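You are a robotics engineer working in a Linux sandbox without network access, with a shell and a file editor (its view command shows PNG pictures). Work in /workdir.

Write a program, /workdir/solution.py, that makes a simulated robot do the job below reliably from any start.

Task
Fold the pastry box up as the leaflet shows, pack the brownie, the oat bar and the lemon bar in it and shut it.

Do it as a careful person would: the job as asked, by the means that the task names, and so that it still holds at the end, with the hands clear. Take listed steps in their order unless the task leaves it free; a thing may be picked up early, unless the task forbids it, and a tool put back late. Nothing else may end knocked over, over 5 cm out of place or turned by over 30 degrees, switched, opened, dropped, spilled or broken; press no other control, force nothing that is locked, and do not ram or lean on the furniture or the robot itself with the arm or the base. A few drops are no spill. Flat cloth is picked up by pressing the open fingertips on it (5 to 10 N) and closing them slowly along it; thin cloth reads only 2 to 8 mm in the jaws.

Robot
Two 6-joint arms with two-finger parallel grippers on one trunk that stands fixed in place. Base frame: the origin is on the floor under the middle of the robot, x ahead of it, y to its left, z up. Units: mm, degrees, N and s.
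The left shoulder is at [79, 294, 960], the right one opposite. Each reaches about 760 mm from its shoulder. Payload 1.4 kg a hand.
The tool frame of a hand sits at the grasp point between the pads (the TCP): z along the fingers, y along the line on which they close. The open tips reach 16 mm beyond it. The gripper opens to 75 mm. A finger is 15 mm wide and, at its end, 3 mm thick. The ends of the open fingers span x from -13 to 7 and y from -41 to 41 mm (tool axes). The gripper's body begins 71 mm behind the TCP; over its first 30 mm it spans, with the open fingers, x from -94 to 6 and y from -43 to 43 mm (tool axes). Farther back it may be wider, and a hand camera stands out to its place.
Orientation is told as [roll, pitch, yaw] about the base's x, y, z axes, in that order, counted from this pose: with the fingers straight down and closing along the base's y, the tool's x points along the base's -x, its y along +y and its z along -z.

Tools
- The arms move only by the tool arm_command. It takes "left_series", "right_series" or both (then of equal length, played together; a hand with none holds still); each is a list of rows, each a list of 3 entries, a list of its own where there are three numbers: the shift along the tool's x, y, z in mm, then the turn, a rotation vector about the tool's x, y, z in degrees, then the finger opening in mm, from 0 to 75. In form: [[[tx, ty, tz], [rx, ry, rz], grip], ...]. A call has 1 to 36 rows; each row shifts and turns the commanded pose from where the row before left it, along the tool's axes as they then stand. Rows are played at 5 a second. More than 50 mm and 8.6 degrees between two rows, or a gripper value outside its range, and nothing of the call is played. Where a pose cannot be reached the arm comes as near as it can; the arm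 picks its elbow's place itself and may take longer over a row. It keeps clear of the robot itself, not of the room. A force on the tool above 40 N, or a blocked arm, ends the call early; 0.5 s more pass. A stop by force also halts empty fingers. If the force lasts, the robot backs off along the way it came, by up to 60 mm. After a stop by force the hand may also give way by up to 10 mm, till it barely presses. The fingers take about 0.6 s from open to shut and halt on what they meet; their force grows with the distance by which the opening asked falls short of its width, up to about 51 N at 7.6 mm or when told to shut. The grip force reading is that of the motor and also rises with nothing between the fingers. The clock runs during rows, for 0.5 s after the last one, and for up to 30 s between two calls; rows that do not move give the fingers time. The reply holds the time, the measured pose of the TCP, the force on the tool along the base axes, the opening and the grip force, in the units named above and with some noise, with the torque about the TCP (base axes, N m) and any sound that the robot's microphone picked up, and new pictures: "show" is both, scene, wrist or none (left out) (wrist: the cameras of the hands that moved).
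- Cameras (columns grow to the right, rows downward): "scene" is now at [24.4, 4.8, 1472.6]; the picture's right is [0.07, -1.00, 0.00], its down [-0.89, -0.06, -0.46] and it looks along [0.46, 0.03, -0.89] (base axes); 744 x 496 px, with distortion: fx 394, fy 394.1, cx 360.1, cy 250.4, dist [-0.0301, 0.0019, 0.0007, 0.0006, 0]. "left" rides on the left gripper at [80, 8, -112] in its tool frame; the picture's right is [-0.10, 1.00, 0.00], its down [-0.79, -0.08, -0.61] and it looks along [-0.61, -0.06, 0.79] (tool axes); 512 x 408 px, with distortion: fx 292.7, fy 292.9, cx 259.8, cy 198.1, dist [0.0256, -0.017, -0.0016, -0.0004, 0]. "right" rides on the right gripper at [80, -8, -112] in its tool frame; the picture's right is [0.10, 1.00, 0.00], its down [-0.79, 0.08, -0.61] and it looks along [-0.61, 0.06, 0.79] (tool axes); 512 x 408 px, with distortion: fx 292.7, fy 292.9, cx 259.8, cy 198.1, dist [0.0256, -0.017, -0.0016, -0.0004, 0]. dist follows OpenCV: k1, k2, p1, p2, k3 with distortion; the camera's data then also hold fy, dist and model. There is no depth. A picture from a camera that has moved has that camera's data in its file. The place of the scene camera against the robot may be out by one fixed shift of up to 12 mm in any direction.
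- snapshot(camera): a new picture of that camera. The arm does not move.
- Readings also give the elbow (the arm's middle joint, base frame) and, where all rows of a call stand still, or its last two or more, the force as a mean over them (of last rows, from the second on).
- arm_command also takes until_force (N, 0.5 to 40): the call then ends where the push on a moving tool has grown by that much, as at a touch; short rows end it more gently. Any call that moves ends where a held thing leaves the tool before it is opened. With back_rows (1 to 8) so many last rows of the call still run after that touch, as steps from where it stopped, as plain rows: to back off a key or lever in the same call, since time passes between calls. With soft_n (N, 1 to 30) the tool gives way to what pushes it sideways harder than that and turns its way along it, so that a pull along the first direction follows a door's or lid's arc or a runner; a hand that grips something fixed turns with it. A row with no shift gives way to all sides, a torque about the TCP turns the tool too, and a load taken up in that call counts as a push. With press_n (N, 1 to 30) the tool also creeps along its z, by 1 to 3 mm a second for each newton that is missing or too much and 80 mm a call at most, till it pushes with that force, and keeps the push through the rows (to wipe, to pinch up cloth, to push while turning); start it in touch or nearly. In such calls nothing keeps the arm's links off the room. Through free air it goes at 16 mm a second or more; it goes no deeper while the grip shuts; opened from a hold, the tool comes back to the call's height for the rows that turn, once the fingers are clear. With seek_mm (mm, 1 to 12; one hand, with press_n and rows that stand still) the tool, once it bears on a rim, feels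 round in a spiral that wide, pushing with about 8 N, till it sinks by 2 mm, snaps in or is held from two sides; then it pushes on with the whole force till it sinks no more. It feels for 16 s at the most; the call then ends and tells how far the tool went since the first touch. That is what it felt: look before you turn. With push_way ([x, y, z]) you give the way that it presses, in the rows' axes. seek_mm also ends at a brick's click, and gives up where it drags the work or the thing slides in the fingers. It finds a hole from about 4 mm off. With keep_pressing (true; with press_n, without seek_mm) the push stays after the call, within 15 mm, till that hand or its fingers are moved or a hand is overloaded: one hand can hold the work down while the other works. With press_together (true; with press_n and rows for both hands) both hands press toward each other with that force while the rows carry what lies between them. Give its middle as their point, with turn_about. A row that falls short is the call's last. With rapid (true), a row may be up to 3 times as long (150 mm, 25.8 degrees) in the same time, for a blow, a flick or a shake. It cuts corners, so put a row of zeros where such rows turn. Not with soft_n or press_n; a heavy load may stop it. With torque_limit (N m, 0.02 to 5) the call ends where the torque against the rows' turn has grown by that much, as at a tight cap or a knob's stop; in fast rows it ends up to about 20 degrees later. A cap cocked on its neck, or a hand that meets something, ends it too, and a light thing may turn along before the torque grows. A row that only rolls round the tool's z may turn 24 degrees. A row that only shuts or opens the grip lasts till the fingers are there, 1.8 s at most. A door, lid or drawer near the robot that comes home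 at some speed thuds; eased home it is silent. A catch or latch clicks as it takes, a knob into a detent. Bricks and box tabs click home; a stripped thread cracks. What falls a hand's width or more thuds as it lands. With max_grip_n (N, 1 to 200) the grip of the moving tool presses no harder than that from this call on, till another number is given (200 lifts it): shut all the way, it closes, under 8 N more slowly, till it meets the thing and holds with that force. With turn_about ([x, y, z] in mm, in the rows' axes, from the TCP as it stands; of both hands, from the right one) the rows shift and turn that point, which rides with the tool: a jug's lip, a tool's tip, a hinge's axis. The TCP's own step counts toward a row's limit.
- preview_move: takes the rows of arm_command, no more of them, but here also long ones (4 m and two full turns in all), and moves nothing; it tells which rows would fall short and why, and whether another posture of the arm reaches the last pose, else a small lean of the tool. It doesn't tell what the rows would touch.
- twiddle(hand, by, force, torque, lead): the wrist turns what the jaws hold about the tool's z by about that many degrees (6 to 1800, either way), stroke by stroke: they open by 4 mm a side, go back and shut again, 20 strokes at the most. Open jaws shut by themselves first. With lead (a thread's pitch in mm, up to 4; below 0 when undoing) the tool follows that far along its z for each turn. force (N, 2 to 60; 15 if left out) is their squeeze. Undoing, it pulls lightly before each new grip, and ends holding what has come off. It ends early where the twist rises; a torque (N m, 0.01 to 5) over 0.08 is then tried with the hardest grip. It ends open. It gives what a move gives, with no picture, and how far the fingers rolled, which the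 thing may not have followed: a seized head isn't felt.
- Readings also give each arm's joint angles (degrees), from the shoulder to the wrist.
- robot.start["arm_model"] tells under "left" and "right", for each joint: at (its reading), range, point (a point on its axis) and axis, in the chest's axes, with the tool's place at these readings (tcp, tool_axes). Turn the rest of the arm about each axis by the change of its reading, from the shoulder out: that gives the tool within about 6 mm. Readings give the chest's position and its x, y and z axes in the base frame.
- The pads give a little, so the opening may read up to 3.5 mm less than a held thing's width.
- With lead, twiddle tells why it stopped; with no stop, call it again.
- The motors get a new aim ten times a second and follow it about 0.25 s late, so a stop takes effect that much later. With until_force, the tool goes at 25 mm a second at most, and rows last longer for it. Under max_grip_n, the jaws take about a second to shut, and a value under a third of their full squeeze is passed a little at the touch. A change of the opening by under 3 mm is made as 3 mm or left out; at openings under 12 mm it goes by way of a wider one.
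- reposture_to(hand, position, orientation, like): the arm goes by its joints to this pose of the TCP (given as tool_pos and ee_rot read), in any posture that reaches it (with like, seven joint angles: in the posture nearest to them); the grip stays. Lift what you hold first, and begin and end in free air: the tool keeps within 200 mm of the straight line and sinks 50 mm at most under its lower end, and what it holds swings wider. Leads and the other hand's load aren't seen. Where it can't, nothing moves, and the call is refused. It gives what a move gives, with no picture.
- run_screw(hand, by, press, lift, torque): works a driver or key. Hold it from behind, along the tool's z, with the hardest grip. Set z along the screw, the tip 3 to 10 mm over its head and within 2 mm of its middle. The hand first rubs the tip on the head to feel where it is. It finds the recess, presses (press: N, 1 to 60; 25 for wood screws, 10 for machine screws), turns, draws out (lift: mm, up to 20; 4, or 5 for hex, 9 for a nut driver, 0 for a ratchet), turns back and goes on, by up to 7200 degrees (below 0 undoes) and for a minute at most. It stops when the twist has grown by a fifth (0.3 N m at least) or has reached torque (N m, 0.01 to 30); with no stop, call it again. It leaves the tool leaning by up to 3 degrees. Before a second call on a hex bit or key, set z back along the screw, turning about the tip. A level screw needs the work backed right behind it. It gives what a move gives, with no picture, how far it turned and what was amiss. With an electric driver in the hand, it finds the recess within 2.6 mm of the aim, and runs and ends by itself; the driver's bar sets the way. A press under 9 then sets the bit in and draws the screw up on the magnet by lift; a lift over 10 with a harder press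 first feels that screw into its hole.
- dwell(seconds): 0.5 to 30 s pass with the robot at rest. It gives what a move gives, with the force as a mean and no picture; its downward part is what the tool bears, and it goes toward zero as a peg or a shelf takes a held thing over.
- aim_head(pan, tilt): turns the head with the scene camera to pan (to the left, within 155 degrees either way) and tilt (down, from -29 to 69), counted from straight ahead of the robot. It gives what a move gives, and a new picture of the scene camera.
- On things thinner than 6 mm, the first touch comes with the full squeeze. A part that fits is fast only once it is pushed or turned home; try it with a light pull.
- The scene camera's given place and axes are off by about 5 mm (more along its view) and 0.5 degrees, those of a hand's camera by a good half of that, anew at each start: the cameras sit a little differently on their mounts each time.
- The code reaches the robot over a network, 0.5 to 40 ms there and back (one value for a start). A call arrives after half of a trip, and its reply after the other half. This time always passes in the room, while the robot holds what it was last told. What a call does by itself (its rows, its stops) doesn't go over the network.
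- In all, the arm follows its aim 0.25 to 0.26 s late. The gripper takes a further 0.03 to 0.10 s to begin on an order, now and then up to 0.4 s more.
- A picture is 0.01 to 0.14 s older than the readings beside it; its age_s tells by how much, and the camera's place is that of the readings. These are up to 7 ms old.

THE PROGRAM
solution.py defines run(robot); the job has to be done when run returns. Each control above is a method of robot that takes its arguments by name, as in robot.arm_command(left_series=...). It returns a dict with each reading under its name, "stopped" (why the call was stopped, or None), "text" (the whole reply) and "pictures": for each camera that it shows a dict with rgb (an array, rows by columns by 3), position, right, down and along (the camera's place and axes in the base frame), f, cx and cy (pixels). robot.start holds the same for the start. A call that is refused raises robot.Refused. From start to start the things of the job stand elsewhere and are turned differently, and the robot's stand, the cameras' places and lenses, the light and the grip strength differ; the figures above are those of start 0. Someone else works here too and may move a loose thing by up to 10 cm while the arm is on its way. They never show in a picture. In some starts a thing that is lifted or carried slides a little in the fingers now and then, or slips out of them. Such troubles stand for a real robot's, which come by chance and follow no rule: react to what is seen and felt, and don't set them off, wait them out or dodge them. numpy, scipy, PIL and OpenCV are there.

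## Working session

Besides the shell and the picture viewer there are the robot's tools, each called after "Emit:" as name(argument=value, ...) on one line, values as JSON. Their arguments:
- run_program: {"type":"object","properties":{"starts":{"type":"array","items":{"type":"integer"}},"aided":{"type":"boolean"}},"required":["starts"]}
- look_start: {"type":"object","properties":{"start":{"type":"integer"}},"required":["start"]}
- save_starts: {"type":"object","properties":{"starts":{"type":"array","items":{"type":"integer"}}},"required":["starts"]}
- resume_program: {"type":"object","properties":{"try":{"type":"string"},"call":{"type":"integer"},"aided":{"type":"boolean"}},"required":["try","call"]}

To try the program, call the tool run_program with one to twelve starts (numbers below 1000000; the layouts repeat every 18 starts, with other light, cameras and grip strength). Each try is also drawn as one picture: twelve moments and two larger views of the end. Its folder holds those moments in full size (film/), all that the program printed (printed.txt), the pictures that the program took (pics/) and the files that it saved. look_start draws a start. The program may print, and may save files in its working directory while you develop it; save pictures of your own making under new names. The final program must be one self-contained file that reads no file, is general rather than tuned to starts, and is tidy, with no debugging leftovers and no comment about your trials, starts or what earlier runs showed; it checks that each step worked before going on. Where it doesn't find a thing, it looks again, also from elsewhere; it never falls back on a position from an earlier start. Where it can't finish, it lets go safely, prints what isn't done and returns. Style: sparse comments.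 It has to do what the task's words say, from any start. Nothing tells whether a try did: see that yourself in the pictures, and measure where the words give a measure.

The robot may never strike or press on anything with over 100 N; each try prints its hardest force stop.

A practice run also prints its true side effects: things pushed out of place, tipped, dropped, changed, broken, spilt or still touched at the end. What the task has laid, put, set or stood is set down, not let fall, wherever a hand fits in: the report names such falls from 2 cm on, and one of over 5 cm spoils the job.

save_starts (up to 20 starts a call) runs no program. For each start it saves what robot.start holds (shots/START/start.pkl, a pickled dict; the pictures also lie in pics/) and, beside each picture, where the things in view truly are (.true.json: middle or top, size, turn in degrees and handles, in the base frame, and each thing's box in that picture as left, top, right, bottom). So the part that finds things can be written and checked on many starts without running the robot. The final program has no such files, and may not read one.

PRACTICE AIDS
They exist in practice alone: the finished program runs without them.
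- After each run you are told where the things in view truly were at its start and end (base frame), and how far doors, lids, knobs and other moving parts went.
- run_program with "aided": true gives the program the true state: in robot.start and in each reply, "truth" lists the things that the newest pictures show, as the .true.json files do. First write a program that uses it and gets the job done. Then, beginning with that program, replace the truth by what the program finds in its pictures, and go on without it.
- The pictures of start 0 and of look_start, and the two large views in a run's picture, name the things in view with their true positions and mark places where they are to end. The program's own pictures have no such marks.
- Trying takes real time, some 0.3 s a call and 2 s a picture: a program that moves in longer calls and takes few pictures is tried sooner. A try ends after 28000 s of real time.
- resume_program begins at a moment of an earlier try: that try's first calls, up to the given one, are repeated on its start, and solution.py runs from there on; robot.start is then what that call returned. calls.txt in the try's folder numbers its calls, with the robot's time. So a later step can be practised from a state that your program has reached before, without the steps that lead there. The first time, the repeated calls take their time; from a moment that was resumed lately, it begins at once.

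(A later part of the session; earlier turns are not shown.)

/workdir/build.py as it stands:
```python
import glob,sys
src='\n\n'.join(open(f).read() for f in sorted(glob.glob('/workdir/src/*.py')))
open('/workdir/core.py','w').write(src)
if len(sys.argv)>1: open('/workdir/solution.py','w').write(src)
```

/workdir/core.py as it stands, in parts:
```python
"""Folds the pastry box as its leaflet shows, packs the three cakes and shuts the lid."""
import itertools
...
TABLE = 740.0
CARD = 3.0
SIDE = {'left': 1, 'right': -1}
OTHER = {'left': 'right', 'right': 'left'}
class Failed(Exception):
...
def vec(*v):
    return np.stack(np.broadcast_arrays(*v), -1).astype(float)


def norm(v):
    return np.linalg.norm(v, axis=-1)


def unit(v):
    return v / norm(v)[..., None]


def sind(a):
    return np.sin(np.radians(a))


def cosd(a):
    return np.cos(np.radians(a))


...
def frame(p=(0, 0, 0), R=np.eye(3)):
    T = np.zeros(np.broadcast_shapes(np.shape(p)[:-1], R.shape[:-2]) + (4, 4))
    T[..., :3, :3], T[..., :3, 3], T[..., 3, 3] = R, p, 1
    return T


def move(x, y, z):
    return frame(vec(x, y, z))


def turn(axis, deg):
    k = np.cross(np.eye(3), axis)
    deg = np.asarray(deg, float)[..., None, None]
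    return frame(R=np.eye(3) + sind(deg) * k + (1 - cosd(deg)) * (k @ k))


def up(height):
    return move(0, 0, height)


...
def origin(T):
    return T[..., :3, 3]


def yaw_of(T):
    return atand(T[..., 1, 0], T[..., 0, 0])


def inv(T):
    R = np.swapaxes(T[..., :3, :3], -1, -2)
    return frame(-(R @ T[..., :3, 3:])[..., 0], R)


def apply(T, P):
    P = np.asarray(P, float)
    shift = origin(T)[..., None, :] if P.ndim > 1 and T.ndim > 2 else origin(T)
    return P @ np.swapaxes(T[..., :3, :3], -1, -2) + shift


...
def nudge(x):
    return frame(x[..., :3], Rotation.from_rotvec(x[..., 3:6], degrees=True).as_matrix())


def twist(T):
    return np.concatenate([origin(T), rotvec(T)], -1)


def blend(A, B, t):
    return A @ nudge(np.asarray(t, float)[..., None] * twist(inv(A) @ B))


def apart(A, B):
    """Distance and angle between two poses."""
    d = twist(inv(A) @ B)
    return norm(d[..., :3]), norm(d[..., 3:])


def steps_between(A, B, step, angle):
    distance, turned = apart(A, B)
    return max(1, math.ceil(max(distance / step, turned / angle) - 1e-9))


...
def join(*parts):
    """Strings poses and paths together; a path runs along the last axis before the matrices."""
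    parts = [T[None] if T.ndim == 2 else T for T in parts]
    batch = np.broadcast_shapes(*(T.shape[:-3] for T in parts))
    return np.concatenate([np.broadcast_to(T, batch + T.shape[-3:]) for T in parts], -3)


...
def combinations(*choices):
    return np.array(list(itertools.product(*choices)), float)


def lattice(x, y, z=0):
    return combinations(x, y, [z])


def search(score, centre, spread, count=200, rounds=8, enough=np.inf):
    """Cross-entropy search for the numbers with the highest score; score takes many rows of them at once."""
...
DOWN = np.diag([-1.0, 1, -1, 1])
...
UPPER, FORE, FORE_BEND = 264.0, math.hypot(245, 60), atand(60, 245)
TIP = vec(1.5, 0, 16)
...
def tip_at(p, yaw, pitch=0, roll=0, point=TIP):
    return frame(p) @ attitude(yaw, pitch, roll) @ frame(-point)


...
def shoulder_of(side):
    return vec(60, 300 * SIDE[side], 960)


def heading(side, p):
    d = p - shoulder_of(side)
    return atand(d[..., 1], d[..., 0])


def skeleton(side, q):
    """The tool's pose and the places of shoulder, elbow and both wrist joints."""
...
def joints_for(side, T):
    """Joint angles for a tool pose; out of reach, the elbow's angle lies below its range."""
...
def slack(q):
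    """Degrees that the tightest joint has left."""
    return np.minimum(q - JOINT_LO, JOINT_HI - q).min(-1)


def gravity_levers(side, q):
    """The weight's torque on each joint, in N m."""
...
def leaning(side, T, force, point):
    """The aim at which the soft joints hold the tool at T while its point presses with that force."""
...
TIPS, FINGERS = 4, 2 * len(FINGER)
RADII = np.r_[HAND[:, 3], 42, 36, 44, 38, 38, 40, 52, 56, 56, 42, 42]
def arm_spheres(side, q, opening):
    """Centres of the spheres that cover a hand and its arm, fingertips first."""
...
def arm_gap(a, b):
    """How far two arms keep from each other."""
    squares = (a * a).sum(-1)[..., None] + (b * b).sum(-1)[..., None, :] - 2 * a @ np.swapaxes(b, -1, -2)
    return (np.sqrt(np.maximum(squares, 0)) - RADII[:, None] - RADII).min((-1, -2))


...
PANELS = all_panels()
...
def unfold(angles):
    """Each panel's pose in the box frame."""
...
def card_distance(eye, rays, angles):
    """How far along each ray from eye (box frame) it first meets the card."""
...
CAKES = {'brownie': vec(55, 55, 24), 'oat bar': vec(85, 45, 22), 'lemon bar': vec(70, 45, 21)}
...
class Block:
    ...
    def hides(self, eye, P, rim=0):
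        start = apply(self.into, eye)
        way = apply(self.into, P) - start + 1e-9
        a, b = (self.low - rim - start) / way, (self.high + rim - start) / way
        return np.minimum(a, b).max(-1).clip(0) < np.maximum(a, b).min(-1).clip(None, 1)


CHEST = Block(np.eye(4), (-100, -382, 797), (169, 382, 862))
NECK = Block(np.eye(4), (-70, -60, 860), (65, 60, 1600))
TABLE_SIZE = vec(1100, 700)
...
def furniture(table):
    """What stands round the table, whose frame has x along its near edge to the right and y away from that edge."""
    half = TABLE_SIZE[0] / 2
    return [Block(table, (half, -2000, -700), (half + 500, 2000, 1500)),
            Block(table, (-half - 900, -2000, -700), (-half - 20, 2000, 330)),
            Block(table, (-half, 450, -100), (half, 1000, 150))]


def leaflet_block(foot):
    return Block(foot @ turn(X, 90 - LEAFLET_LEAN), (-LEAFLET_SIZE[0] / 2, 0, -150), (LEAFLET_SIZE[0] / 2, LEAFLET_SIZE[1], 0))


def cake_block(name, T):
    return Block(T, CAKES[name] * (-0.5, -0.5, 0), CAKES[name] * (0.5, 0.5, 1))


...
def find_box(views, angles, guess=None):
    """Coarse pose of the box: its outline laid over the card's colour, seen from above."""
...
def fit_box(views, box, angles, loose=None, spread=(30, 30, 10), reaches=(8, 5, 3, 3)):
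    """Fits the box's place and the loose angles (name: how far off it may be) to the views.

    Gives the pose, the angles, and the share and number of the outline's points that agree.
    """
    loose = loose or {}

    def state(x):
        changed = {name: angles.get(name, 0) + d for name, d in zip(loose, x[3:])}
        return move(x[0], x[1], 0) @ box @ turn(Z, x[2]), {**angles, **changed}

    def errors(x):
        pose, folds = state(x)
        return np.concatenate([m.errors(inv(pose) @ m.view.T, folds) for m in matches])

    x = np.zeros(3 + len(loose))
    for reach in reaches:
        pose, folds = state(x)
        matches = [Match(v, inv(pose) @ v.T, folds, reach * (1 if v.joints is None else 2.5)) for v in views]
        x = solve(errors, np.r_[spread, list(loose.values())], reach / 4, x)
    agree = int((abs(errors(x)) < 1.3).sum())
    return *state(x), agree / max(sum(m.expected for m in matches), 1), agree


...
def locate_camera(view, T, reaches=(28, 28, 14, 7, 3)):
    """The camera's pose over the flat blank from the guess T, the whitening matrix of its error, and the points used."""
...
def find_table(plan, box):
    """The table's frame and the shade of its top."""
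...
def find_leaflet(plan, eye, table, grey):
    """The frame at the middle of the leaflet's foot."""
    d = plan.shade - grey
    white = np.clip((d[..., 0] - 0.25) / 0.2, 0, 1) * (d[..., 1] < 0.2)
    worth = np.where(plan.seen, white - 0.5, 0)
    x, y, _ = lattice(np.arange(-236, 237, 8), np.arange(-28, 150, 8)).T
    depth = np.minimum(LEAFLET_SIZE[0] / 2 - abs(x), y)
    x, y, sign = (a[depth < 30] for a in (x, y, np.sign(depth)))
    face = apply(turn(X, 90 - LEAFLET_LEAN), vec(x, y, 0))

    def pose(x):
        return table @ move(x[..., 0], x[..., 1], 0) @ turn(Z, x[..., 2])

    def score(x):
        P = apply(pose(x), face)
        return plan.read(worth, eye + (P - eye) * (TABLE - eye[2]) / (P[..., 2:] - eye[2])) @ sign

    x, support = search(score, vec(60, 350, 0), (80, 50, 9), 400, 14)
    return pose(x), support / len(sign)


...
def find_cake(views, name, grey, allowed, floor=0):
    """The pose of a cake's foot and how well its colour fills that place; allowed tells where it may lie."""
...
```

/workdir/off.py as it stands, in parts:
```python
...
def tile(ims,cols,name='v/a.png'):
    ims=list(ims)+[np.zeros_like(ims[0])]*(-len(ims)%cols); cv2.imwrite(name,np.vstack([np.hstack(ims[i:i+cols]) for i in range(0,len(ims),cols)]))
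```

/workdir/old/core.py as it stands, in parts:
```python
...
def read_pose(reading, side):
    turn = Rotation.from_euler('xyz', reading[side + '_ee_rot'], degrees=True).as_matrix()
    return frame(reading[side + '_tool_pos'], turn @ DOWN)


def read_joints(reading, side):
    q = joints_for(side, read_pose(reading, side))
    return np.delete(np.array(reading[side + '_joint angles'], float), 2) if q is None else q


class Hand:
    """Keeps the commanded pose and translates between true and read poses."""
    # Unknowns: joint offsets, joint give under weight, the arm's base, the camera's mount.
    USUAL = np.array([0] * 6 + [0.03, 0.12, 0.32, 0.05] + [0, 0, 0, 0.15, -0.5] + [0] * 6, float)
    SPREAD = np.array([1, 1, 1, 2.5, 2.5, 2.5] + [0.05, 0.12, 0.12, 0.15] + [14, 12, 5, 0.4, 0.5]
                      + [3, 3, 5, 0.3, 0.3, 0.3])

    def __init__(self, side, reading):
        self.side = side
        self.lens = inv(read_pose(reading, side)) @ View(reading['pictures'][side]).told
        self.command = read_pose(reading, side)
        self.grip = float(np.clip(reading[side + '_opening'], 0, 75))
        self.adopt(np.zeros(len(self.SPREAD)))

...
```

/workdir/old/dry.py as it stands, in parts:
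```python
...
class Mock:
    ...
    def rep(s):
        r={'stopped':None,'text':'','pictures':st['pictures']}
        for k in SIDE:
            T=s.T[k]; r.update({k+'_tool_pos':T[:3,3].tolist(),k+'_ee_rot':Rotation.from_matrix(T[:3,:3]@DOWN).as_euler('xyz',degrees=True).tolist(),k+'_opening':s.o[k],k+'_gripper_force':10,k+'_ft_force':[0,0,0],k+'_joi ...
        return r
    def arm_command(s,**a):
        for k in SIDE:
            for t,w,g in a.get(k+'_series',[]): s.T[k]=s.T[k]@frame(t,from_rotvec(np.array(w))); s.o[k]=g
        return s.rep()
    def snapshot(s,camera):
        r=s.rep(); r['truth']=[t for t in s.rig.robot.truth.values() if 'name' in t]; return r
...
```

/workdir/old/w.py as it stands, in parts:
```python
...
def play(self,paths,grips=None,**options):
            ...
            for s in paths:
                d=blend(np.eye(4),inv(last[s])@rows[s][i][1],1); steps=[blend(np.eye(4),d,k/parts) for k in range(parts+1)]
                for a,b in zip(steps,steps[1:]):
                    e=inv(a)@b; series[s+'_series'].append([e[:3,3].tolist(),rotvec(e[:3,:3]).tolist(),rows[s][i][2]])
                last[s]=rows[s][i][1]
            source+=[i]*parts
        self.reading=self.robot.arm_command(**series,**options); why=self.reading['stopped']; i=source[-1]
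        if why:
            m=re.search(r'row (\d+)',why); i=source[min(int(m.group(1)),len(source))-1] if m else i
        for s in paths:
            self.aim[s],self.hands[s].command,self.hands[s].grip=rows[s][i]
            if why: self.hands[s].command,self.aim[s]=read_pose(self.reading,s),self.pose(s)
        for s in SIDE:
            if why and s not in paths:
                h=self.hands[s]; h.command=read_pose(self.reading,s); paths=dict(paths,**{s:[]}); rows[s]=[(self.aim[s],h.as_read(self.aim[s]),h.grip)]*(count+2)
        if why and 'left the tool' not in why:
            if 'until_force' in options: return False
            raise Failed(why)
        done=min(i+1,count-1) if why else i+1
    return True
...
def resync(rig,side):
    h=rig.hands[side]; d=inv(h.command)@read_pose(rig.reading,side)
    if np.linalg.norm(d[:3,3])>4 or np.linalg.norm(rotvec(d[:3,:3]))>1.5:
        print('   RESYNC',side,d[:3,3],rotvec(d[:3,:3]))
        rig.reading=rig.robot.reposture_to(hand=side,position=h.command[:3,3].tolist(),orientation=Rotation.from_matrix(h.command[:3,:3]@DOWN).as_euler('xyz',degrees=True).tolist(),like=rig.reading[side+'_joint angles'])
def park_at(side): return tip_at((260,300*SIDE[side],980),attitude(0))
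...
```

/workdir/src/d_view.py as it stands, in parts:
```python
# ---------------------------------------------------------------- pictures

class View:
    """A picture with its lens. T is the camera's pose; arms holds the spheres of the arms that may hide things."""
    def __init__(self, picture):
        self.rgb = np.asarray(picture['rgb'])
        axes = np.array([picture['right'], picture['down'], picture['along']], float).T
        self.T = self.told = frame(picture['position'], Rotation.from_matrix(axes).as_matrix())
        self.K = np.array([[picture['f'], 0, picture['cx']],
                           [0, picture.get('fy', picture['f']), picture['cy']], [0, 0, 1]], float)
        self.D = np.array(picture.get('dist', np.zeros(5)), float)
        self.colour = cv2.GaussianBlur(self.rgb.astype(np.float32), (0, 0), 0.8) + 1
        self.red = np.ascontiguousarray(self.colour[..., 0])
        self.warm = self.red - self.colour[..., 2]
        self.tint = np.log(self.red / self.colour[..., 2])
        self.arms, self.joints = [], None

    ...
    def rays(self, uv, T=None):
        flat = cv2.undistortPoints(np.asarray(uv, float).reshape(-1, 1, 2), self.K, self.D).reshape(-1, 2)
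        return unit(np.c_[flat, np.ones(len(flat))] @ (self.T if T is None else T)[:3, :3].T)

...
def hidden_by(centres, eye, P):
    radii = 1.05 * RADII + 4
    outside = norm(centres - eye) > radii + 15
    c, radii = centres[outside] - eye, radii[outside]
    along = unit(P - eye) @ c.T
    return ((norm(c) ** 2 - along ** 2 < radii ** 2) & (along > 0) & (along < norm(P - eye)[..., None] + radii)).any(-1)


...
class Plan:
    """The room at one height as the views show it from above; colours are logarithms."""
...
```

View /workdir/v/a.png

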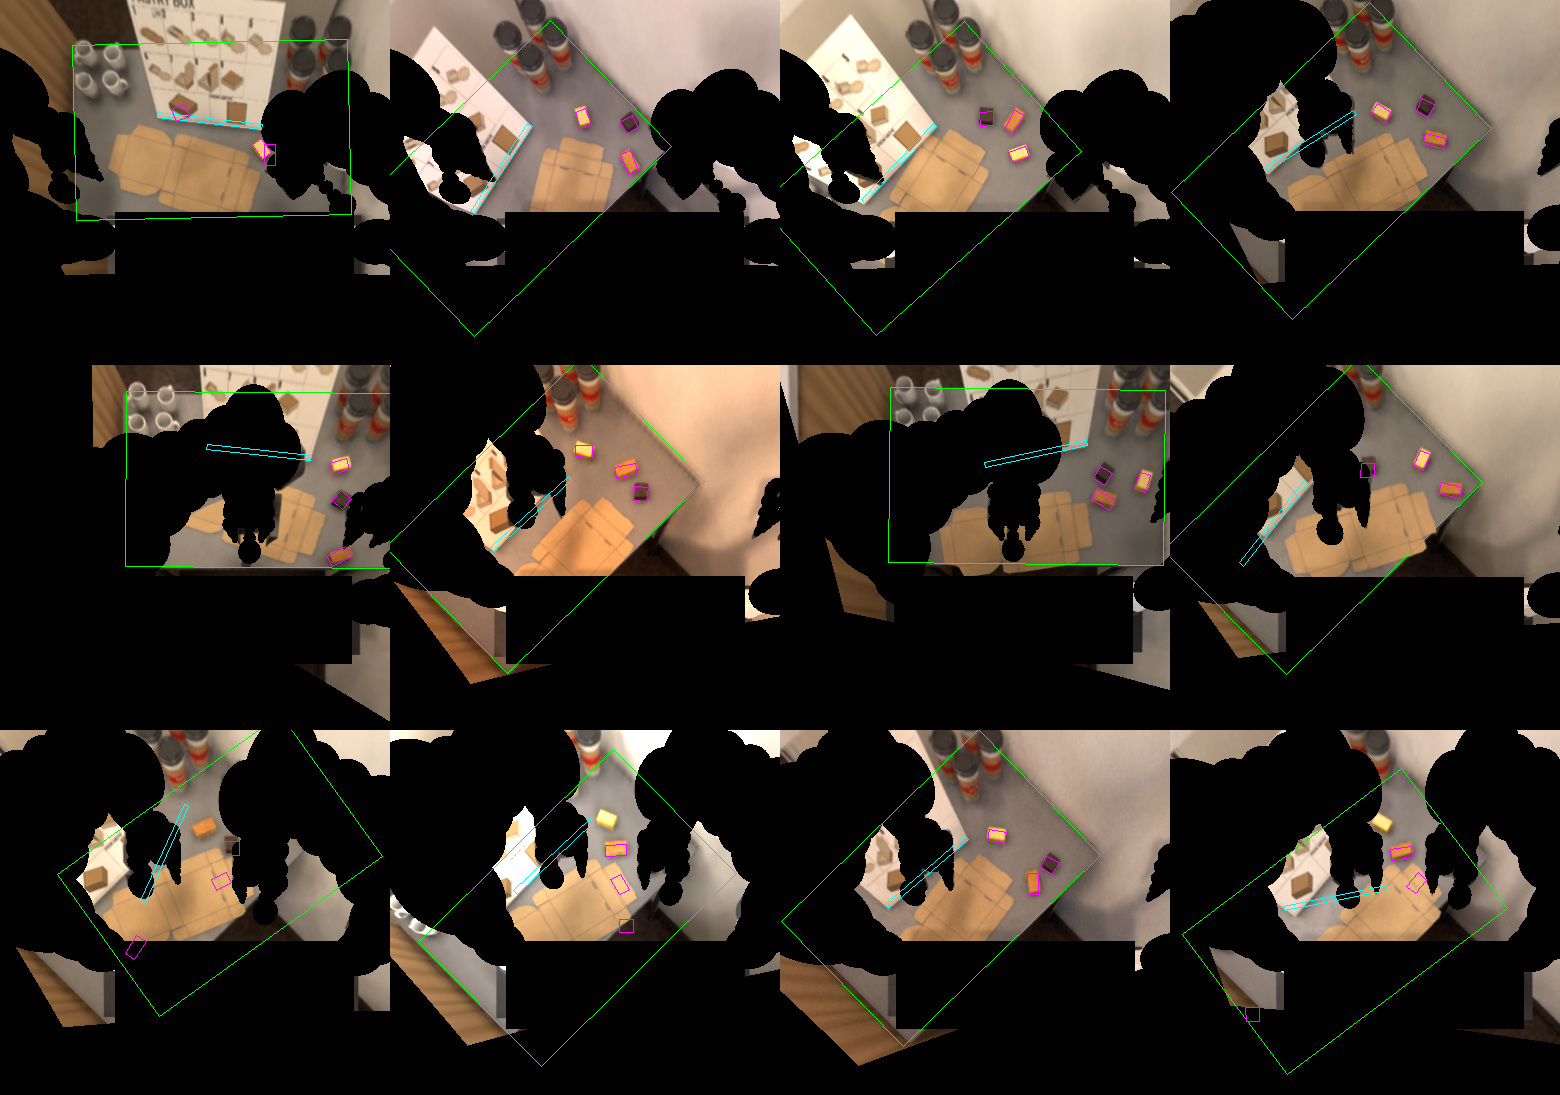

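```bash
cd /workdir && cat > src/f_rig.py <<'E'
# ---------------------------------------------------------------- moving the robot

class Stopped(Failed):
    pass


class Slipped(Failed):
    pass


def read_pose(reading, side):
    R = Rotation.from_euler('xyz', reading[side + '_ee_rot'], degrees=True).as_matrix()
    return frame(reading[side + '_tool_pos'], R) @ DOWN


class Hand:
    """Keeps an arm's aim and translates between true and read poses."""
    # Unknowns: joint offsets, joint give under weight, the arm's base, the camera's mount.
    USUAL = np.array([0] * 6 + [0.03, 0.12, 0.32, 0.05] + [0, 0, 0, 0.15, -0.5] + [0] * 6, float)
    SPREAD = np.array([1, 1, 1, 2.5, 2.5, 2.5] + [0.05, 0.12, 0.12, 0.15] + [14, 12, 5, 0.4, 0.5] + [3, 3, 5, 0.3, 0.3, 0.3])

    def __init__(self, side, reading):
        self.side = side
        self.command = read_pose(reading, side)
        self.lens = inv(self.command) @ View(reading['pictures'][side]).told
        self.grip = float(np.clip(reading[side + '_opening'], 0, 75))
        self.adopt(np.zeros(len(self.SPREAD)))

    def adopt(self, errors):
        self.errors = errors
        x = errors + self.USUAL
        root = frame(shoulder_of(self.side))
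        self.offset, self.flex = x[:6], np.r_[0, x[6:10], 0]
        self.base = root @ nudge(np.r_[x[10:15], 0]) @ inv(root)
        self.mount = self.lens @ nudge(x[15:])

    def bend(self, q):
        return self.offset + self.flex * gravity_levers(self.side, q)

    def joints(self, T):
        return joints_for(self.side, inv(self.base) @ T)

    def pose(self, q):
        return self.base @ skeleton(self.side, q)[0]

    def true(self, read):
        q = joints_for(self.side, read)
        return self.pose(q + self.bend(q))

    def as_read(self, T):
        q = self.joints(T)
        if (q[..., 2] < FORE_BEND + 3).any():
            raise Failed(f'the {self.side} hand cannot reach that far')
        return skeleton(self.side, q - self.bend(q - self.bend(q)))[0]

    def spheres(self, T, opening):
        return apply(self.base, arm_spheres(self.side, self.joints(T), opening))

    @property
    def aim(self):
        return self.true(self.command)


class Rig:
    def __init__(self, robot):
        self.robot, self.reading = robot, robot.start
        self.hands = {side: Hand(side, robot.start) for side in SIDE}
        self.head_shift, self.head_error = np.eye(4), np.eye(4)
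        self.heard = ''

    def pose(self, side):
        return self.hands[side].true(read_pose(self.reading, side))

    def opening(self, side):
        return self.reading[side + '_opening']

    def squeeze(self, side):
        return self.reading[side + '_gripper_force']

    def spheres(self, side):
        return self.hands[side].spheres(self.pose(side), self.opening(side))

    def play(self, paths, grips=None, carrying=False, **options):
        """Plays true poses, one a row; a grip is one number or one a row. Short lists stay at their last entry."""
        paths = {side: join(path) for side, path in paths.items()}
        grips = {side: np.atleast_1d((grips or {}).get(side, hand.grip)).clip(0, 75) for side, hand in self.hands.items()}
        count = max(len(a) for a in (*paths.values(), *grips.values()))

        def filled(a):
            return a[np.arange(count).clip(0, len(a) - 1)]

        aims = {side: filled(paths.get(side, join(hand.aim))) for side, hand in self.hands.items()}
        grips = {side: filled(grips[side]) for side in SIDE}
        if arm_gap(*(self.hands[side].spheres(aims[side], grips[side]) for side in SIDE)).min() < -3:
            raise Failed('the arms would meet')
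        commands = {side: self.hands[side].as_read(aims[side]) for side in SIDE}
        sides, done = list(paths), 0
        for _ in range(count + 3):
            done = self.play_some(sides, commands, grips, done, options)
            why = self.reading['stopped']
            if why and 'left the tool' not in why:
                raise Stopped(why)
            if why and carrying:
                raise Slipped(why)
            if why:
                sides, done = list(SIDE), min(done, count - 1)
            if done >= count:
                return

    def play_some(self, sides, commands, grips, first, options):
        """Sends one call's worth of rows from first on, and tells with which row to go on."""
        series, source = {side: [] for side in sides}, []
        last = {side: self.hands[side].command for side in sides}
        for i in range(first, len(commands[sides[0]])):
            parts = max(steps_between(last[side], commands[side][i], 49, 8.5) for side in sides)
            if source and len(source) + parts > 36:
                break
            for side in sides:
                way = blend(last[side], commands[side][i], np.arange(parts + 1) / parts)
                series[side] += [[list(d[:3]), list(d[3:]), float(grips[side][i])] for d in twist(inv(way[:-1]) @ way[1:])]
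                last[side] = commands[side][i]
            source += [i] * parts
        self.reading = self.robot.arm_command(**{side + '_series': series[side] for side in sides}, **options)
        self.heard += self.reading.get('heard') or ''
        row = re.search(r'row (\d+)', self.reading['stopped'] or '')
        i = source[min(int(row[1]), len(source)) - 1] if row else source[-1]
        for side in sides:
            self.hands[side].command, self.hands[side].grip = commands[side][i], float(grips[side][i])
        if self.reading['stopped']:
            self.forget_aims()
        return i + 1

    def forget_aims(self):
        for side, hand in self.hands.items():
            hand.command = read_pose(self.reading, side)

    def go(self, side, path, grip=None, force=None, point=TIP, **options):
        """Moves one hand; force is what its point is to press with."""
        path = path if force is None else leaning(side, path, force, point)
        self.play({side: path}, None if grip is None else {side: grip}, **options)

    def set_grip(self, side, opening, rows=3, **options):
        self.go(side, self.hands[side].aim, [opening] * rows, **options)

    def wait(self, seconds):
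        self.reading = self.robot.dwell(seconds=seconds)
        self.heard += self.reading.get('heard') or ''

    def settle(self, side):
        """In free air: brings a hand that was held back onto its aim."""
        command = self.hands[side].command
        distance, angle = apart(command, read_pose(self.reading, side))
        if distance > 4.5 or angle > 1.8:
            orientation = Rotation.from_matrix((command @ DOWN)[:3, :3]).as_euler('xyz', degrees=True)
            try:
                self.reading = self.robot.reposture_to(hand=side, position=list(origin(command)), orientation=list(orientation),
                                                       like=self.reading[side + '_joint angles'])
            except self.robot.Refused as refusal:
                self.hands[side].command = read_pose(self.reading, side)
                raise Failed(f'the {side} hand is held back: {refusal}')

    def view(self, camera):
        view = View(self.reading['pictures'][camera])
        view.arms = [self.spheres(side) for side in SIDE]
        if camera == 'scene':
            view.T = self.head_shift @ view.told @ self.head_error
        else:
            view.read = read_pose(self.reading, camera)
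            view.T = self.pose(camera) @ self.hands[camera].mount
        return view

    def look(self, camera):
        self.reading = {**self.reading, 'pictures': self.robot.snapshot(camera=camera)['pictures']}
        return self.view(camera)

    def turn_head(self, pan, tilt):
        self.reading = self.robot.aim_head(pan=pan, tilt=tilt)
        return self.view('scene')


# ---------------------------------------------------------------- keeping clear
# A margin is zero where something gets too tight; it counts about one for each millimetre to spare.

ROOMY = 25
ARMS_APART = 35


class Mover(Rig):
    """Knows where things stand and moves the hands round them."""

    def __init__(self, robot):
        super().__init__(robot)
        self.blocks, self.cakes, self.box, self.angles = [], {}, None, {}
        self.busy = set()

    def room_gap(self, P, radii):
        return np.min([(block.distance(P) - radii).min(-1) for block in self.blocks] + [np.full(P.shape[:-2], 999)], 0)

    def cake_gap(self, P, radii, but=None):
        gaps = [(cake_block(name, T).distance(P) - radii).min(-1) for name, T in self.cakes.items() if name != but]
        return np.min(gaps + [np.full(P.shape[:-2], 999)], 0)

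    def margin(self, side, T, opening=0, box=None, angles=None, touch=(), other=None, tips=False):
        """How much room an arm has. Its fingers may meet the panels or the cake in touch, its very tips all panels."""
        hand = self.hands[side]
        q = hand.joints(T)
        read = q - hand.bend(q)
        panels = {} if box is None else {name: box @ pose for name, pose in unfold(angles).items()
                                         if (apply(pose, PANELS[name].outline)[..., 2] > 8).any() or (origin(box)[..., 2] > TABLE + 5).any()}
        shape = np.broadcast_shapes(q.shape[:-1], np.shape(opening), *(p.shape[:-2] for p in panels.values()),
                                    () if other is None else other.shape[:-2])
        margin = np.broadcast_to(3 * (slack(read) - 2), shape).copy()
        ok = margin > -20
        margin[~ok] -= 60

        def each(a, axes):
            return np.broadcast_to(a, shape + np.shape(a)[np.ndim(a) - axes:])[ok]

        if not ok.any():
            return margin
        S = apply(hand.base, arm_spheres(side, each(q, 1), each(opening, 0)))
        believed = arm_spheres(side, each(read, 1), each(opening, 0))
        cake = next((name for name in touch if name in CAKES), None)
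        first = 0 if tips else TIPS
        gaps = [margin[ok], self.room_gap(S, RADII) - 8, 2 * self.cake_gap(S, RADII, cake) - 4,
                3 * (S[:, FINGERS:, 2] - RADII[FINGERS:] - TABLE - CARD).min(1)]
        if tips:
            gaps.append(1.5 * (S[:, :FINGERS, 2] - RADII[:FINGERS] - TABLE - CARD).min(1))
        for P, spare in ((S, 3), (believed, 8)):
            gaps += [2 * ((block.distance(P[:, :-3]) - RADII[:-3]).min(1) - spare) for block in (CHEST, NECK)]
        for name, pose in panels.items():
            start = FINGERS if name in touch else first
            block = Block(each(pose, 2), PANELS[name].low, PANELS[name].high)
            gaps.append(3 * (block.distance(S[:, start:-4]) - RADII[start:-4]).min(1))
        if other is not None:
            gaps.append(arm_gap(S, each(other, 2)) - ARMS_APART)
        margin[ok] = np.min(gaps, 0)
        return margin

    def free_margin(self, side, T, opening):
        return self.margin(side, T, opening, self.box, self.angles, other=self.spheres(OTHER[side]), tips=True)

    def find_way(self, start, goal, margin, travel, spread, bias=0):
        """A path of numbers from start to goal that keeps its margin, with the margin at each point.

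        travel tells how many millimetres a step in the numbers comes to.
        """
        ends = margin(np.array([start, goal]))
        length = travel(goal - start)

        def ways(x, count):
            t = np.linspace(0, 1, count)[:, None]
            bumps = np.stack([np.interp(t, (0, 0.25, 0.75, 1), k) for k in ((0, 1, 0, 0), (0, 0, 1, 0))])
            return start + t * (goal - start) + (x.reshape(len(x), 2, 1, -1) * bumps).sum(1)

        def lack(way):
            gone = np.cumsum(travel(np.diff(way, axis=1, prepend=way[:, :1])), 1)
            left = gone[:, -1:] - gone
            wanted = np.minimum(ROOMY, np.minimum(ends[0] - 2 + 0.3 * gone, ends[1] - 2 + 0.3 * left))
            return np.maximum(wanted - margin(way), 0), gone[:, -1]

        def score(x):
            short, gone = lack(ways(x, count))
            return -short.max(1) - short.mean(1) - (gone - length) / 100

        best, dense = np.zeros(2 * len(start)), int(length / 8) + 30
        for count, wide in ((int(length / 30) + 12, 0.6), (int(length / 15) + 20, 1.5), (dense, 1)):
            if lack(ways(best[None], dense))[0].max() < (3 if wide < 1 else 12):
                break
            centre = np.tile(bias * np.ones(len(start)), 2) if wide != 1 else best
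            best, _ = search(score, centre, np.tile(spread, 2) * wide, 100, 14, enough=-3)
        way = ways(best[None], dense)[0]
        margins = margin(way)
        if margins.min() < min(0, ends.min() - 6):
            raise Failed('found no free way')
        return way, margins

    def paced(self, way, margins, travel, fastest=45):
        """Picks rows from a dense path: short ones where it is tight."""
        tight = np.min([np.pad(margins, 3, 'edge')[i:i + len(margins)] for i in range(7)], 0)
        clock = np.cumsum(travel(np.diff(way, axis=0, prepend=way[:1])) / np.clip(1.4 * tight, 10, fastest) + 1e-6)
        ticks = np.linspace(0, clock[-1], math.ceil(clock[-1]) + 1)[1:]
        return np.array([np.interp(ticks, clock, column) for column in way.T]).T

    def fly(self, side, T, opening=None):
        """Takes a free hand to T."""
        hand = self.hands[side]
        opening = hand.grip if opening is None else opening
        widest = max(opening, hand.grip)

        def travel(dq):
            return norm(dq * (8, 6, 7, 5, 4.5, 5))

        way, margins = self.find_way(hand.joints(hand.aim), hand.joints(T), lambda q: self.free_margin(side, hand.pose(q), widest),
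                                     travel, vec(14, 14, 16, 22, 14, 20), vec(0, -4, -5, 9, 0, 0))
        self.go(side, join(hand.pose(self.paced(way, margins, travel)), T, T), opening)
        self.settle(side)

    def stand_aside(self, side, points=None, avoid=None):
        """Parks a free hand where it hides none of the points and keeps away from the spheres in avoid."""
        hand = self.hands[side]
        bearing, radius, height, pitch = combinations(np.arange(-80, 71, 10), (150, 210, 280), (190, 250, 330), (0, 25)).T
        tips = shoulder_of(side) * (1, 1, 0) + vec(radius * cosd(bearing), radius * sind(bearing), TABLE + height)
        T = join(hand.aim, tip_at(tips, bearing, pitch))
        S = hand.spheres(T, 30)
        cost = 3 * np.maximum(ROOMY + 5 - self.free_margin(side, T, 30), 0) + norm(S - S[0]).mean(1) / 40
        cost[0] -= 8
        if avoid is not None:
            cost += 2 * np.maximum(ARMS_APART + 45 - arm_gap(S[:, None], avoid.reshape(-1, len(RADII), 3)).min(1), 0)
        if points is not None:
            cost += [100 * hidden_by(centres, origin(self.eye), points).mean() for centres in S]
        if cost.argmin():
            self.fly(side, T[cost.argmin()], 0)
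E
sed -i 's/self.arms, self.joints = \[\], None/self.arms, self.read = [], None/' src/d_view.py; sed -i 's/\.joints is/.read is/g' src/e_find.py
cat > src/g_survey.py <<'E'
# ---------------------------------------------------------------- calibration on the flat blank

def finger_tip(view, guess):
    """The pixel of a dark fingertip that points up in the picture, in front of the card."""
    u, v = np.round(guess).astype(int)
    patch = cv2.GaussianBlur(view.rgb[v - 22:v + 30, u - 26:u + 27, 0].astype(np.float32), (0, 0), 0.6)
    bright, dark = np.median(patch[:20]), np.percentile(patch[-10:], 8)
    if dark > 0.65 * bright:
        return None
    cover = np.clip((bright - patch) / (bright - dark), 0, 1)
    solid = cv2.morphologyEx((cover > 0.5).astype(np.uint8), cv2.MORPH_OPEN, np.ones((3, 3), np.uint8))
    _, labels = cv2.connectedComponents(solid)
    low = labels[-1][labels[-1] > 0]
    if not len(low):
        return None
    finger = labels == np.bincount(low).argmax()
    top = np.flatnonzero(finger.any(1))[0]
    cover *= cv2.dilate(finger.astype(np.uint8), np.ones((5, 5), np.uint8))
    width = cover.sum(1)
    if not 4 < top < 38 or width[top + 3] > 12:
        return None
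    row = np.interp(2.5, np.maximum.accumulate(width[top - 3:top + 4]), np.arange(top - 3, top + 4))
    rows = slice(top, top + 3)
    column = (cover[rows] * np.arange(53)).sum() / cover[rows].sum()
    return vec(u - 26 + column, v - 22 + row)


def see_tips(hand, view, T, opening):
    """Fingertips that stand out against the card; T is the camera's pose in the box frame."""
    seen = []
    for point in [vec(6, 0, 16)] if opening < 4 else [vec(6, s * (opening / 2 + 0.9), 16) for s in (1, -1)]:
        guess = view.pixels(point, hand.lens)
        pixel = finger_tip(view, guess)
        around = view.rays(guess + lattice((-28, 0, 28), (-24, 0, 28))[:, :2], T)
        if pixel is not None and np.isfinite(card_distance(origin(T), around, {})).sum() > 7:
            seen.append((view, point, pixel))
    return seen


def fit_arm(hand, shots, tips):
    """Fits the arm's errors to camera poses (read pose, true pose, whitening) and fingertips (view, point, pixel)."""
    read, seen, whiten = (np.array(column) for column in zip(*shots))

    def errors(x):
        hand.adopt(x)
        poses = whiten @ twist(inv(seen) @ hand.true(read) @ hand.mount)[..., None]
        pixels = [(view.pixels(point, hand.mount) - pixel) / 0.8 for view, point, pixel in tips]
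        return np.concatenate([poses.ravel(), *pixels, x / hand.SPREAD])

    fit = least_squares(errors, hand.errors, loss='soft_l1', f_scale=3, x_scale=hand.SPREAD, max_nfev=10)
    hand.adopt(fit.x)
    return np.median(abs(fit.fun[:6 * len(shots)]))


class Surveyor(Mover):
    """Finds the things in the room and calibrates the cameras and arms on the blank."""

    def survey(self):
        views = [self.view('scene')]
        rests = {'left': tip_at(vec(250, 380, 950), 15), 'right': tip_at(vec(200, -170, 950), 43)}
        for side in SIDE:
            self.fly(side, rests[side], 0)
        views = [self.turn_head(pan, 58) for pan in (40, 0)][::-1] + views
        self.eye = views[0].T
        for _ in range(4):
            self.map_room(views)
            self.clear_view(self.workspace())
            views = [self.look('scene')] + views
            if not self.calibrate_head(views[0]):
                continue
            self.map_room(views)
            before = self.box
            calibrated = all([self.calibrate_arm(side) for side in SIDE])
            views = [self.look('scene')] + views[1:]
            after, _, share, _ = fit_box(views[:1], before, {})
            if calibrated and share > 0.6 and apart(before, after)[0] < 1.5 and apart(before, after)[1] < 0.4:
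                return self.anchor(views)
        raise Failed('could not calibrate on the blank')

    def workspace(self):
        return apply(self.table, lattice(np.arange(-350, 541, 45), np.arange(20, 440, 45)))

    def clear_view(self, points):
        points = points[~CHEST.hides(origin(self.eye), points)]
        for side in SIDE:
            if side not in self.busy:
                self.stand_aside(side, points)

    def map_room(self, views):
        for view in views:
            view.T = self.head_shift @ view.told @ self.head_error
        self.box = fit_box(views[:1], find_box(views, {}), {}, reaches=(12, 8, 4, 3))[0]
        plan = Plan(views)
        self.table, self.grey = find_table(plan, self.box)
        self.leaflet = find_leaflet(plan, origin(views[0].T), self.table, self.grey)
        self.blocks = furniture(self.table) + [leaflet_block(self.leaflet)]
        self.see_cakes(views, CAKES)

    def see_cakes(self, views, names):
        """Notes where these cakes lie on the table and gives those that were seen."""
        def allowed(P):
            Q, eye = apply(inv(self.table), P), origin(views[0].T)
            ok = (abs(Q[..., 0]) < TABLE_SIZE[0] / 2) & (Q[..., 1] > 0) & (Q[..., 1] < 520) & ~self.blocks[-1].hides(eye, P, 10)
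            eye, into = apply(inv(self.box), eye), apply(inv(self.box), P[ok])
            ok[ok] = card_distance(eye, unit(into - eye), self.angles) > 2000
            return ok

        found = {name: find_cake(views, name, self.grey, allowed) for name in names}
        found = {name: T for name, (T, filled) in found.items() if filled > 0.5}
        self.cakes.update(found)
        return found

    def calibrate_head(self, view):
        """Fits the scene camera's error and the blank's place to one picture of the blank."""
        box = fit_box([view], find_box([view], {}), {}, reaches=(12, 8, 4, 3))[0]
        T, whiten, count = locate_camera(view, inv(box) @ view.T, (4, 3))

        def errors(x):
            seen = box @ move(x[0], x[1], 0) @ turn(Z, x[2]) @ T
            return np.r_[whiten @ twist(inv(seen) @ view.told @ nudge(x[3:])), x[3:] / (7, 7, 9, 0.5, 0.5, 0.5)]

        if count >= 120:
            self.head_error = nudge(least_squares(errors, np.zeros(9)).x[3:])
        return count >= 120

    def calibration_poses(self, side, count):
        """Free poses from which the hand's camera sees much of the blank, as different as may be."""
        spots = apply(self.box, lattice((-90, -30, 30, 90), range(-200, 330, 50), 75))[:, None]
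        swivel, pitch, roll = np.array([(0, 0, 0), (55, 0, 0), (-55, 0, 0), (0, 35, 0), (30, 10, 28), (-30, 10, -28)]).T
        T = tip_at(spots, heading(side, spots) + swivel, pitch, roll).reshape(-1, 4, 4)
        camera, ray = apply(T, (80, 0, -112)), T[:, :3, :3] @ vec(-0.35, 0, 0.94)
        centre = camera + ray * (TABLE - camera[:, 2:]) / ray[:, 2:]
        x, y, _ = apply(inv(self.box), centre).T
        T = T[(self.free_margin(side, T, 75) > 24) & (abs(x) < 70) & (y > -150) & (y < 230) & (centre[:, 0] > 215)]
        if len(T) == 0:
            return T
        q = self.hands[side].joints(T) * (2, 2, 1, 1, 1, 0.5)
        chosen = [norm(q - q.mean(0)).argmin()]
        while len(chosen) < min(count, len(T)):
            chosen.append(norm(q[:, None] - q[chosen]).min(1).argmax())
        return T[sorted(chosen, key=lambda i: q[i, 5])]

    def calibrate_arm(self, side):
        hand, shots, tips, misfit = self.hands[side], [], [], np.inf
        for i, pose in enumerate(self.calibration_poses(side, 10)):
            self.fly(side, pose, 75 * (i % 2))
            view = self.look(side)
            T, whiten, count = locate_camera(view, inv(self.box) @ view.T)
            if count >= 60:
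                shots.append((view.read, self.box @ T, whiten))
                tips += see_tips(hand, view, T, self.opening(side))
                misfit = fit_arm(hand, shots, tips)
        self.stand_aside(side, self.workspace())
        self.note('calibrated', side, len(shots), len(tips), misfit, hand.errors)
        return len(shots) >= 5 and len(tips) >= 2 and misfit < 1.2

    def anchor(self, views):
        """Moves the scene camera's frame onto the robot's, as the arms tell it."""
        shift = np.mean([hand.errors[10:12] for hand in self.hands.values()], 0)
        for hand in self.hands.values():
            hand.adopt(np.r_[hand.errors[:10], hand.errors[10:12] - shift, hand.errors[12:]])
        self.head_shift = move(*-shift, 0)
        self.map_room(views)

    def note(self, *words):
        pass
E
python3 - <<'E'
p='/workdir/src/e_find.py'; s=open(p).read()
s=s.replace("""    x, support = search(score, vec(60, 350, 0), (80, 50, 9), 400, 14)
    return pose(x), support / len(sign)
""","""    return pose(search(score, vec(0, 420, 0), (70, 45, 9), 400, 14)[0])
""")
open(p,'w').write(s)
p='/workdir/src/c_box.py'; s=open(p).read()
s=s.replace("(-half, 450, -100)","(-half, 470, -100)")
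open(p,'w').write(s)
E
cat > dev.py <<'E'
# development wrapper: call counter, truth, checkpoints
import sys,pickle,os,time
sys.path.insert(0,'/workdir')
import core
from core import *
np.set_printoptions(precision=1,suppress=True,linewidth=200)
class Counted:
    def __init__(s,robot,n=0): s.r=robot; s.n=n; s.start=robot.start; s.Refused=robot.Refused; s.truth={}; s.fresh=[]; s.take(robot.start)
    def take(s,r):
        for t in r.get('truth') or []: s.truth[t['name'].replace('pastry box ','')]=t
        if r.get('truth'): s.fresh=[t['name'].replace('pastry box ','') for t in r['truth']]
    def __getattr__(s,k):
        f=getattr(s.r,k)
        def g(**a):
            s.n+=1; r=f(**a); s.take(r)
            if k=='reposture_to': print('  [%d] RESYNC'%s.n,a['hand'])
            for k2 in r:
                if not k2.startswith(('left','right','chest','head pan','time','text','pictures','truth','stop','taken')) or (k2=='stopped' and r[k2]): print('  [%d]'%s.n,k2,str(r[k2])[:110])
            for l in r['text'].split('\n'):
                if l.split(':')[0] not in r and 'joints allow' not in l and l.strip(): print('  [%d] TEXT'%s.n,l[:200])
            return r
        return g
def fmt(w):
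    if isinstance(w,np.ndarray) and w.shape==(4,4): return '(%.1f %.1f %.0f y%.1f)'%(*origin(w)-(0,0,740),yaw_of(w))
    if isinstance(w,dict): return '{'+' '.join(f'{k}={fmt(v)}' for k,v in w.items())+'}'
    return '%.1f'%w if isinstance(w,(float,np.floating)) else str(w)
def note(s,*w): print('[%d]'%s.robot.n,*map(fmt,w),flush=True)
core.Surveyor.note=note
def save(name,J):
    r,rd=J.robot,J.reading; J.robot=None; J.reading={k:v for k,v in rd.items() if k!='pictures'}
    pickle.dump((r.n,J.__dict__,r.truth),open(name+'.pkl','wb')); J.robot,J.reading=r,rd; print('CHECKPOINT',name,'call',r.n)
def load(path,robot,cls=None):
    n,d,truth=pickle.load(open(f'/workdir/runs/{path}.pkl','rb')); cls=cls or getattr(core,'Job',Surveyor); J=cls.__new__(cls); J.__dict__.update(d); J.robot=Counted(robot,n); J.robot.truth={**truth,**J.robot.truth}; return J
def quiet(J): J.robot.aim_head(pan=150,tilt=-25)
E
cat > solution.py <<'E'
import sys; sys.path.insert(0,'/workdir')
from dev import *
def run(robot):
    J=Surveyor(Counted(robot)); t=time.time()
    try:
        J.survey()
        tr=J.robot.truth; J.note('box',J.box,tr['pastry box']['centre'],tr['pastry box']['yaw'],'table',J.table,'leaflet',inv(J.table)@J.leaflet@up(740),'shift',origin(J.head_shift),'cpu',time.process_time(),time.time()-t)
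        J.note({k[0]:origin(T)[:2]-tr[k]['centre'][:2] for k,T in J.cakes.items()},[fmt(J.pose(k)) for k in SIDE])
        save('surveyed',J)
    finally: quiet(J)
E
python3 build.py && python3 -c "import dev"
```

```text
(no output)
```

Emit:
run_program(starts=[20], aided=true)

```text
start 20: the program crashed; ended at 214 s after 118 calls; force stops 0; side effects: none; picture: runs/074_start20/film.png
truly, at the start (base frame, mm): pastry box middle [286.0, 210.0, 741.0], turned 75.0 degrees; brownie middle [563.0, -30.0, 752.0], turned 125.0 degrees; pastry box inside top [285.0, 210.0, 743.0], turned 75.0 degrees; oat bar middle [406.0, -30.0, 751.0], turned 30.0 degrees; lemon bar middle [585.0, 156.0, 750.0], turned 17.0 degrees; pastry box front wall middle [407.0, 179.0, 741.0], turned to -0.0 degrees (shut 90.0, open 0.0); pastry box left front ear middle [375.0, 64.0, 741.0], turned to -0.0 degrees (shut 90.0, open 0.0); pastry box right side middle [316.0, 325.0, 741.0], turned to -0.0 degrees (shut 90.0, open 0.0); pastry box wall top middle [436.0, 171.0, 741.0], turned to -0.0 degrees (shut 90.0, open 0.0); pastry box right front ear middle [435.0, 294.0, 741.0], turned to -0.0 degrees (shut 90.0, open 0.0); pastry box inner wall middle [466.0, 163.0, 741.0], turned to -0.0 degrees (shut 90.0, open 0.0); pastry box left side middle [256.0, 94.0, 741.0], turned to 0.0 degrees (shut 90.0, open 0.0); pastry box back wall middle [166.0, 241.0, 741.0], turned to -0.0 degrees (shut 90.0, open 0.0); pastry box right back ear middle [198.0, 356.0, 741.0], turned to 0.0 degrees (shut 90.0, open 0.0); box leaflet middle [433.0, 561.0, 873.0], turned -34.0 degrees; lid middle [719.0, 316.0, 856.0], turned -45.0 degrees
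truly, at the end (base frame, mm): pastry box middle [286.0, 210.0, 741.0], turned 75.0 degrees; brownie middle [563.0, -30.0, 752.0], turned 125.0 degrees; pastry box inside top [285.0, 210.0, 743.0], turned 75.0 degrees; oat bar middle [406.0, -30.0, 751.0], turned 30.0 degrees; pastry box right side middle [316.0, 325.0, 741.0], turned to -0.0 degrees (shut 90.0, open 0.0); box leaflet middle [433.0, 561.0, 873.0], turned -34.0 degrees; pastry box right back ear middle [198.0, 356.0, 741.0], turned to 0.0 degrees (shut 90.0, open 0.0); pastry box right front ear middle [435.0, 294.0, 741.0], turned to -0.0 degrees (shut 90.0, open 0.0); pastry box back wall middle [166.0, 241.0, 741.0], turned to -0.0 degrees (shut 90.0, open 0.0); pastry box front wall middle [407.0, 179.0, 741.0], turned to -0.0 degrees (shut 90.0, open 0.0); pastry box wall top middle [436.0, 171.0, 741.0], turned to -0.0 degrees (shut 90.0, open 0.0); pastry box left front ear middle [375.0, 64.0, 741.0], turned to -0.0 degrees (shut 90.0, open 0.0); pastry box inner wall middle [466.0, 163.0, 741.0], turned to -0.0 degrees (shut 90.0, open 0.0); pastry box left side middle [256.0, 94.0, 741.0], turned to 0.0 degrees (shut 90.0, open 0.0)
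truly, parts that move: pastry box front wall turns from 90 (shut) to 0 (open) degrees: -0 at the start, -0 to -0 on the way, -0 at the end; pastry box left front ear turns from 90 (shut) to 0 (open) degrees: -0 at the start, -0 to -0 on the way, -0 at the end; pastry box right side turns from 90 (shut) to 0 (open) degrees: -0 at the start, -0 to -0 on the way, -0 at the end; pastry box wall top turns from 90 (shut) to 0 (open) degrees: -0 at the start, -0 to -0 on the way, -0 at the end; pastry box right front ear turns from 90 (shut) to 0 (open) degrees: -0 at the start, -0 to -0 on the way, -0 at the end; pastry box inner wall turns from 90 (shut) to 0 (open) degrees: -0 at the start, -0 to -0 on the way, -0 at the end; pastry box left side turns from 90 (shut) to 0 (open) degrees: 0 at the start, 0 to 0 on the way, 0 at the end; pastry box back wall turns from 90 (shut) to 0 (open) degrees: -0 at the start, -0 to -0 on the way, -0 at the end
[25] calibrated left 10 9 0.5 [-1.4 -0.3 -0.6  5.8 -1.4  1.7 -0.   0.1  0.   0.1 20.4  8.4 -5.2 -0.4  0.3 -1.9 -1.4 -3.3  0.1 -0.1 -0.4]
[25] calibrated right 0 0 inf [0. 0. 0. 0. 0. 0. 0. 0. 0. 0. 0. 0. 0. 0. 0. 0. 0. 0. 0. 0. 0.]
[48] calibrated left 10 10 0.5 [-1.3 -0.2 -0.6  5.8 -1.4  1.9 -0.   0.   0.   0.1 22.3  9.9 -4.7 -0.4  0.3 -1.5 -1.4 -2.8  0.1 -0.2 -0.3]
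[59] calibrated right 5 1 0.5 [-0.3  0.6 -0.4 -0.2  0.2  1.9 -0.  -0.1 -0.   0.  -1.9  6.8 -0.8 -0.3 -0.7 -2.6 -2.9  7.   0.2 -0.   0.1]
[82] calibrated left 10 10 0.5 [-1.3 -0.2 -0.8  5.9 -1.4  1.9 -0.   0.   0.   0.1 21.8 10.  -4.7 -0.3  0.3 -1.4 -1.5 -3.   0.1 -0.2 -0.2]
[93] calibrated right 5 0 0.3 [ 0.5  0.4 -0.1 -0.5  0.6  2.5  0.  -0.  -0.   0.   5.   9.3 -3.  -0.3 -0.7 -1.9 -0.8  2.8  0.  -0.   0.1]
[116] calibrated left 9 7 0.7 [ -1.7  -1.   -2.2   7.4  -1.3   1.6   0.    0.1   0.    0.1  22.6   8.  -10.7  -0.5   0.1  -1.6  -1.   -2.8   0.3  -0.2  -0.2]
[116] calibrated right 0 0 inf [ 0.5  0.4 -0.1 -0.5  0.6  2.5  0.  -0.  -0.   0.   5.   9.3 -3.  -0.3 -0.7 -1.9 -0.8  2.8  0.  -0.   0.1]
Traceback (most recent call last):
  File "solution.py", line 6, in run
    J.survey()
    ~~~~~~~~^^
  File "/workdir/core.py", line 1176, in survey
    raise Failed('could not calibrate on the blank')
core.Failed: could not calibrate on the blank
```

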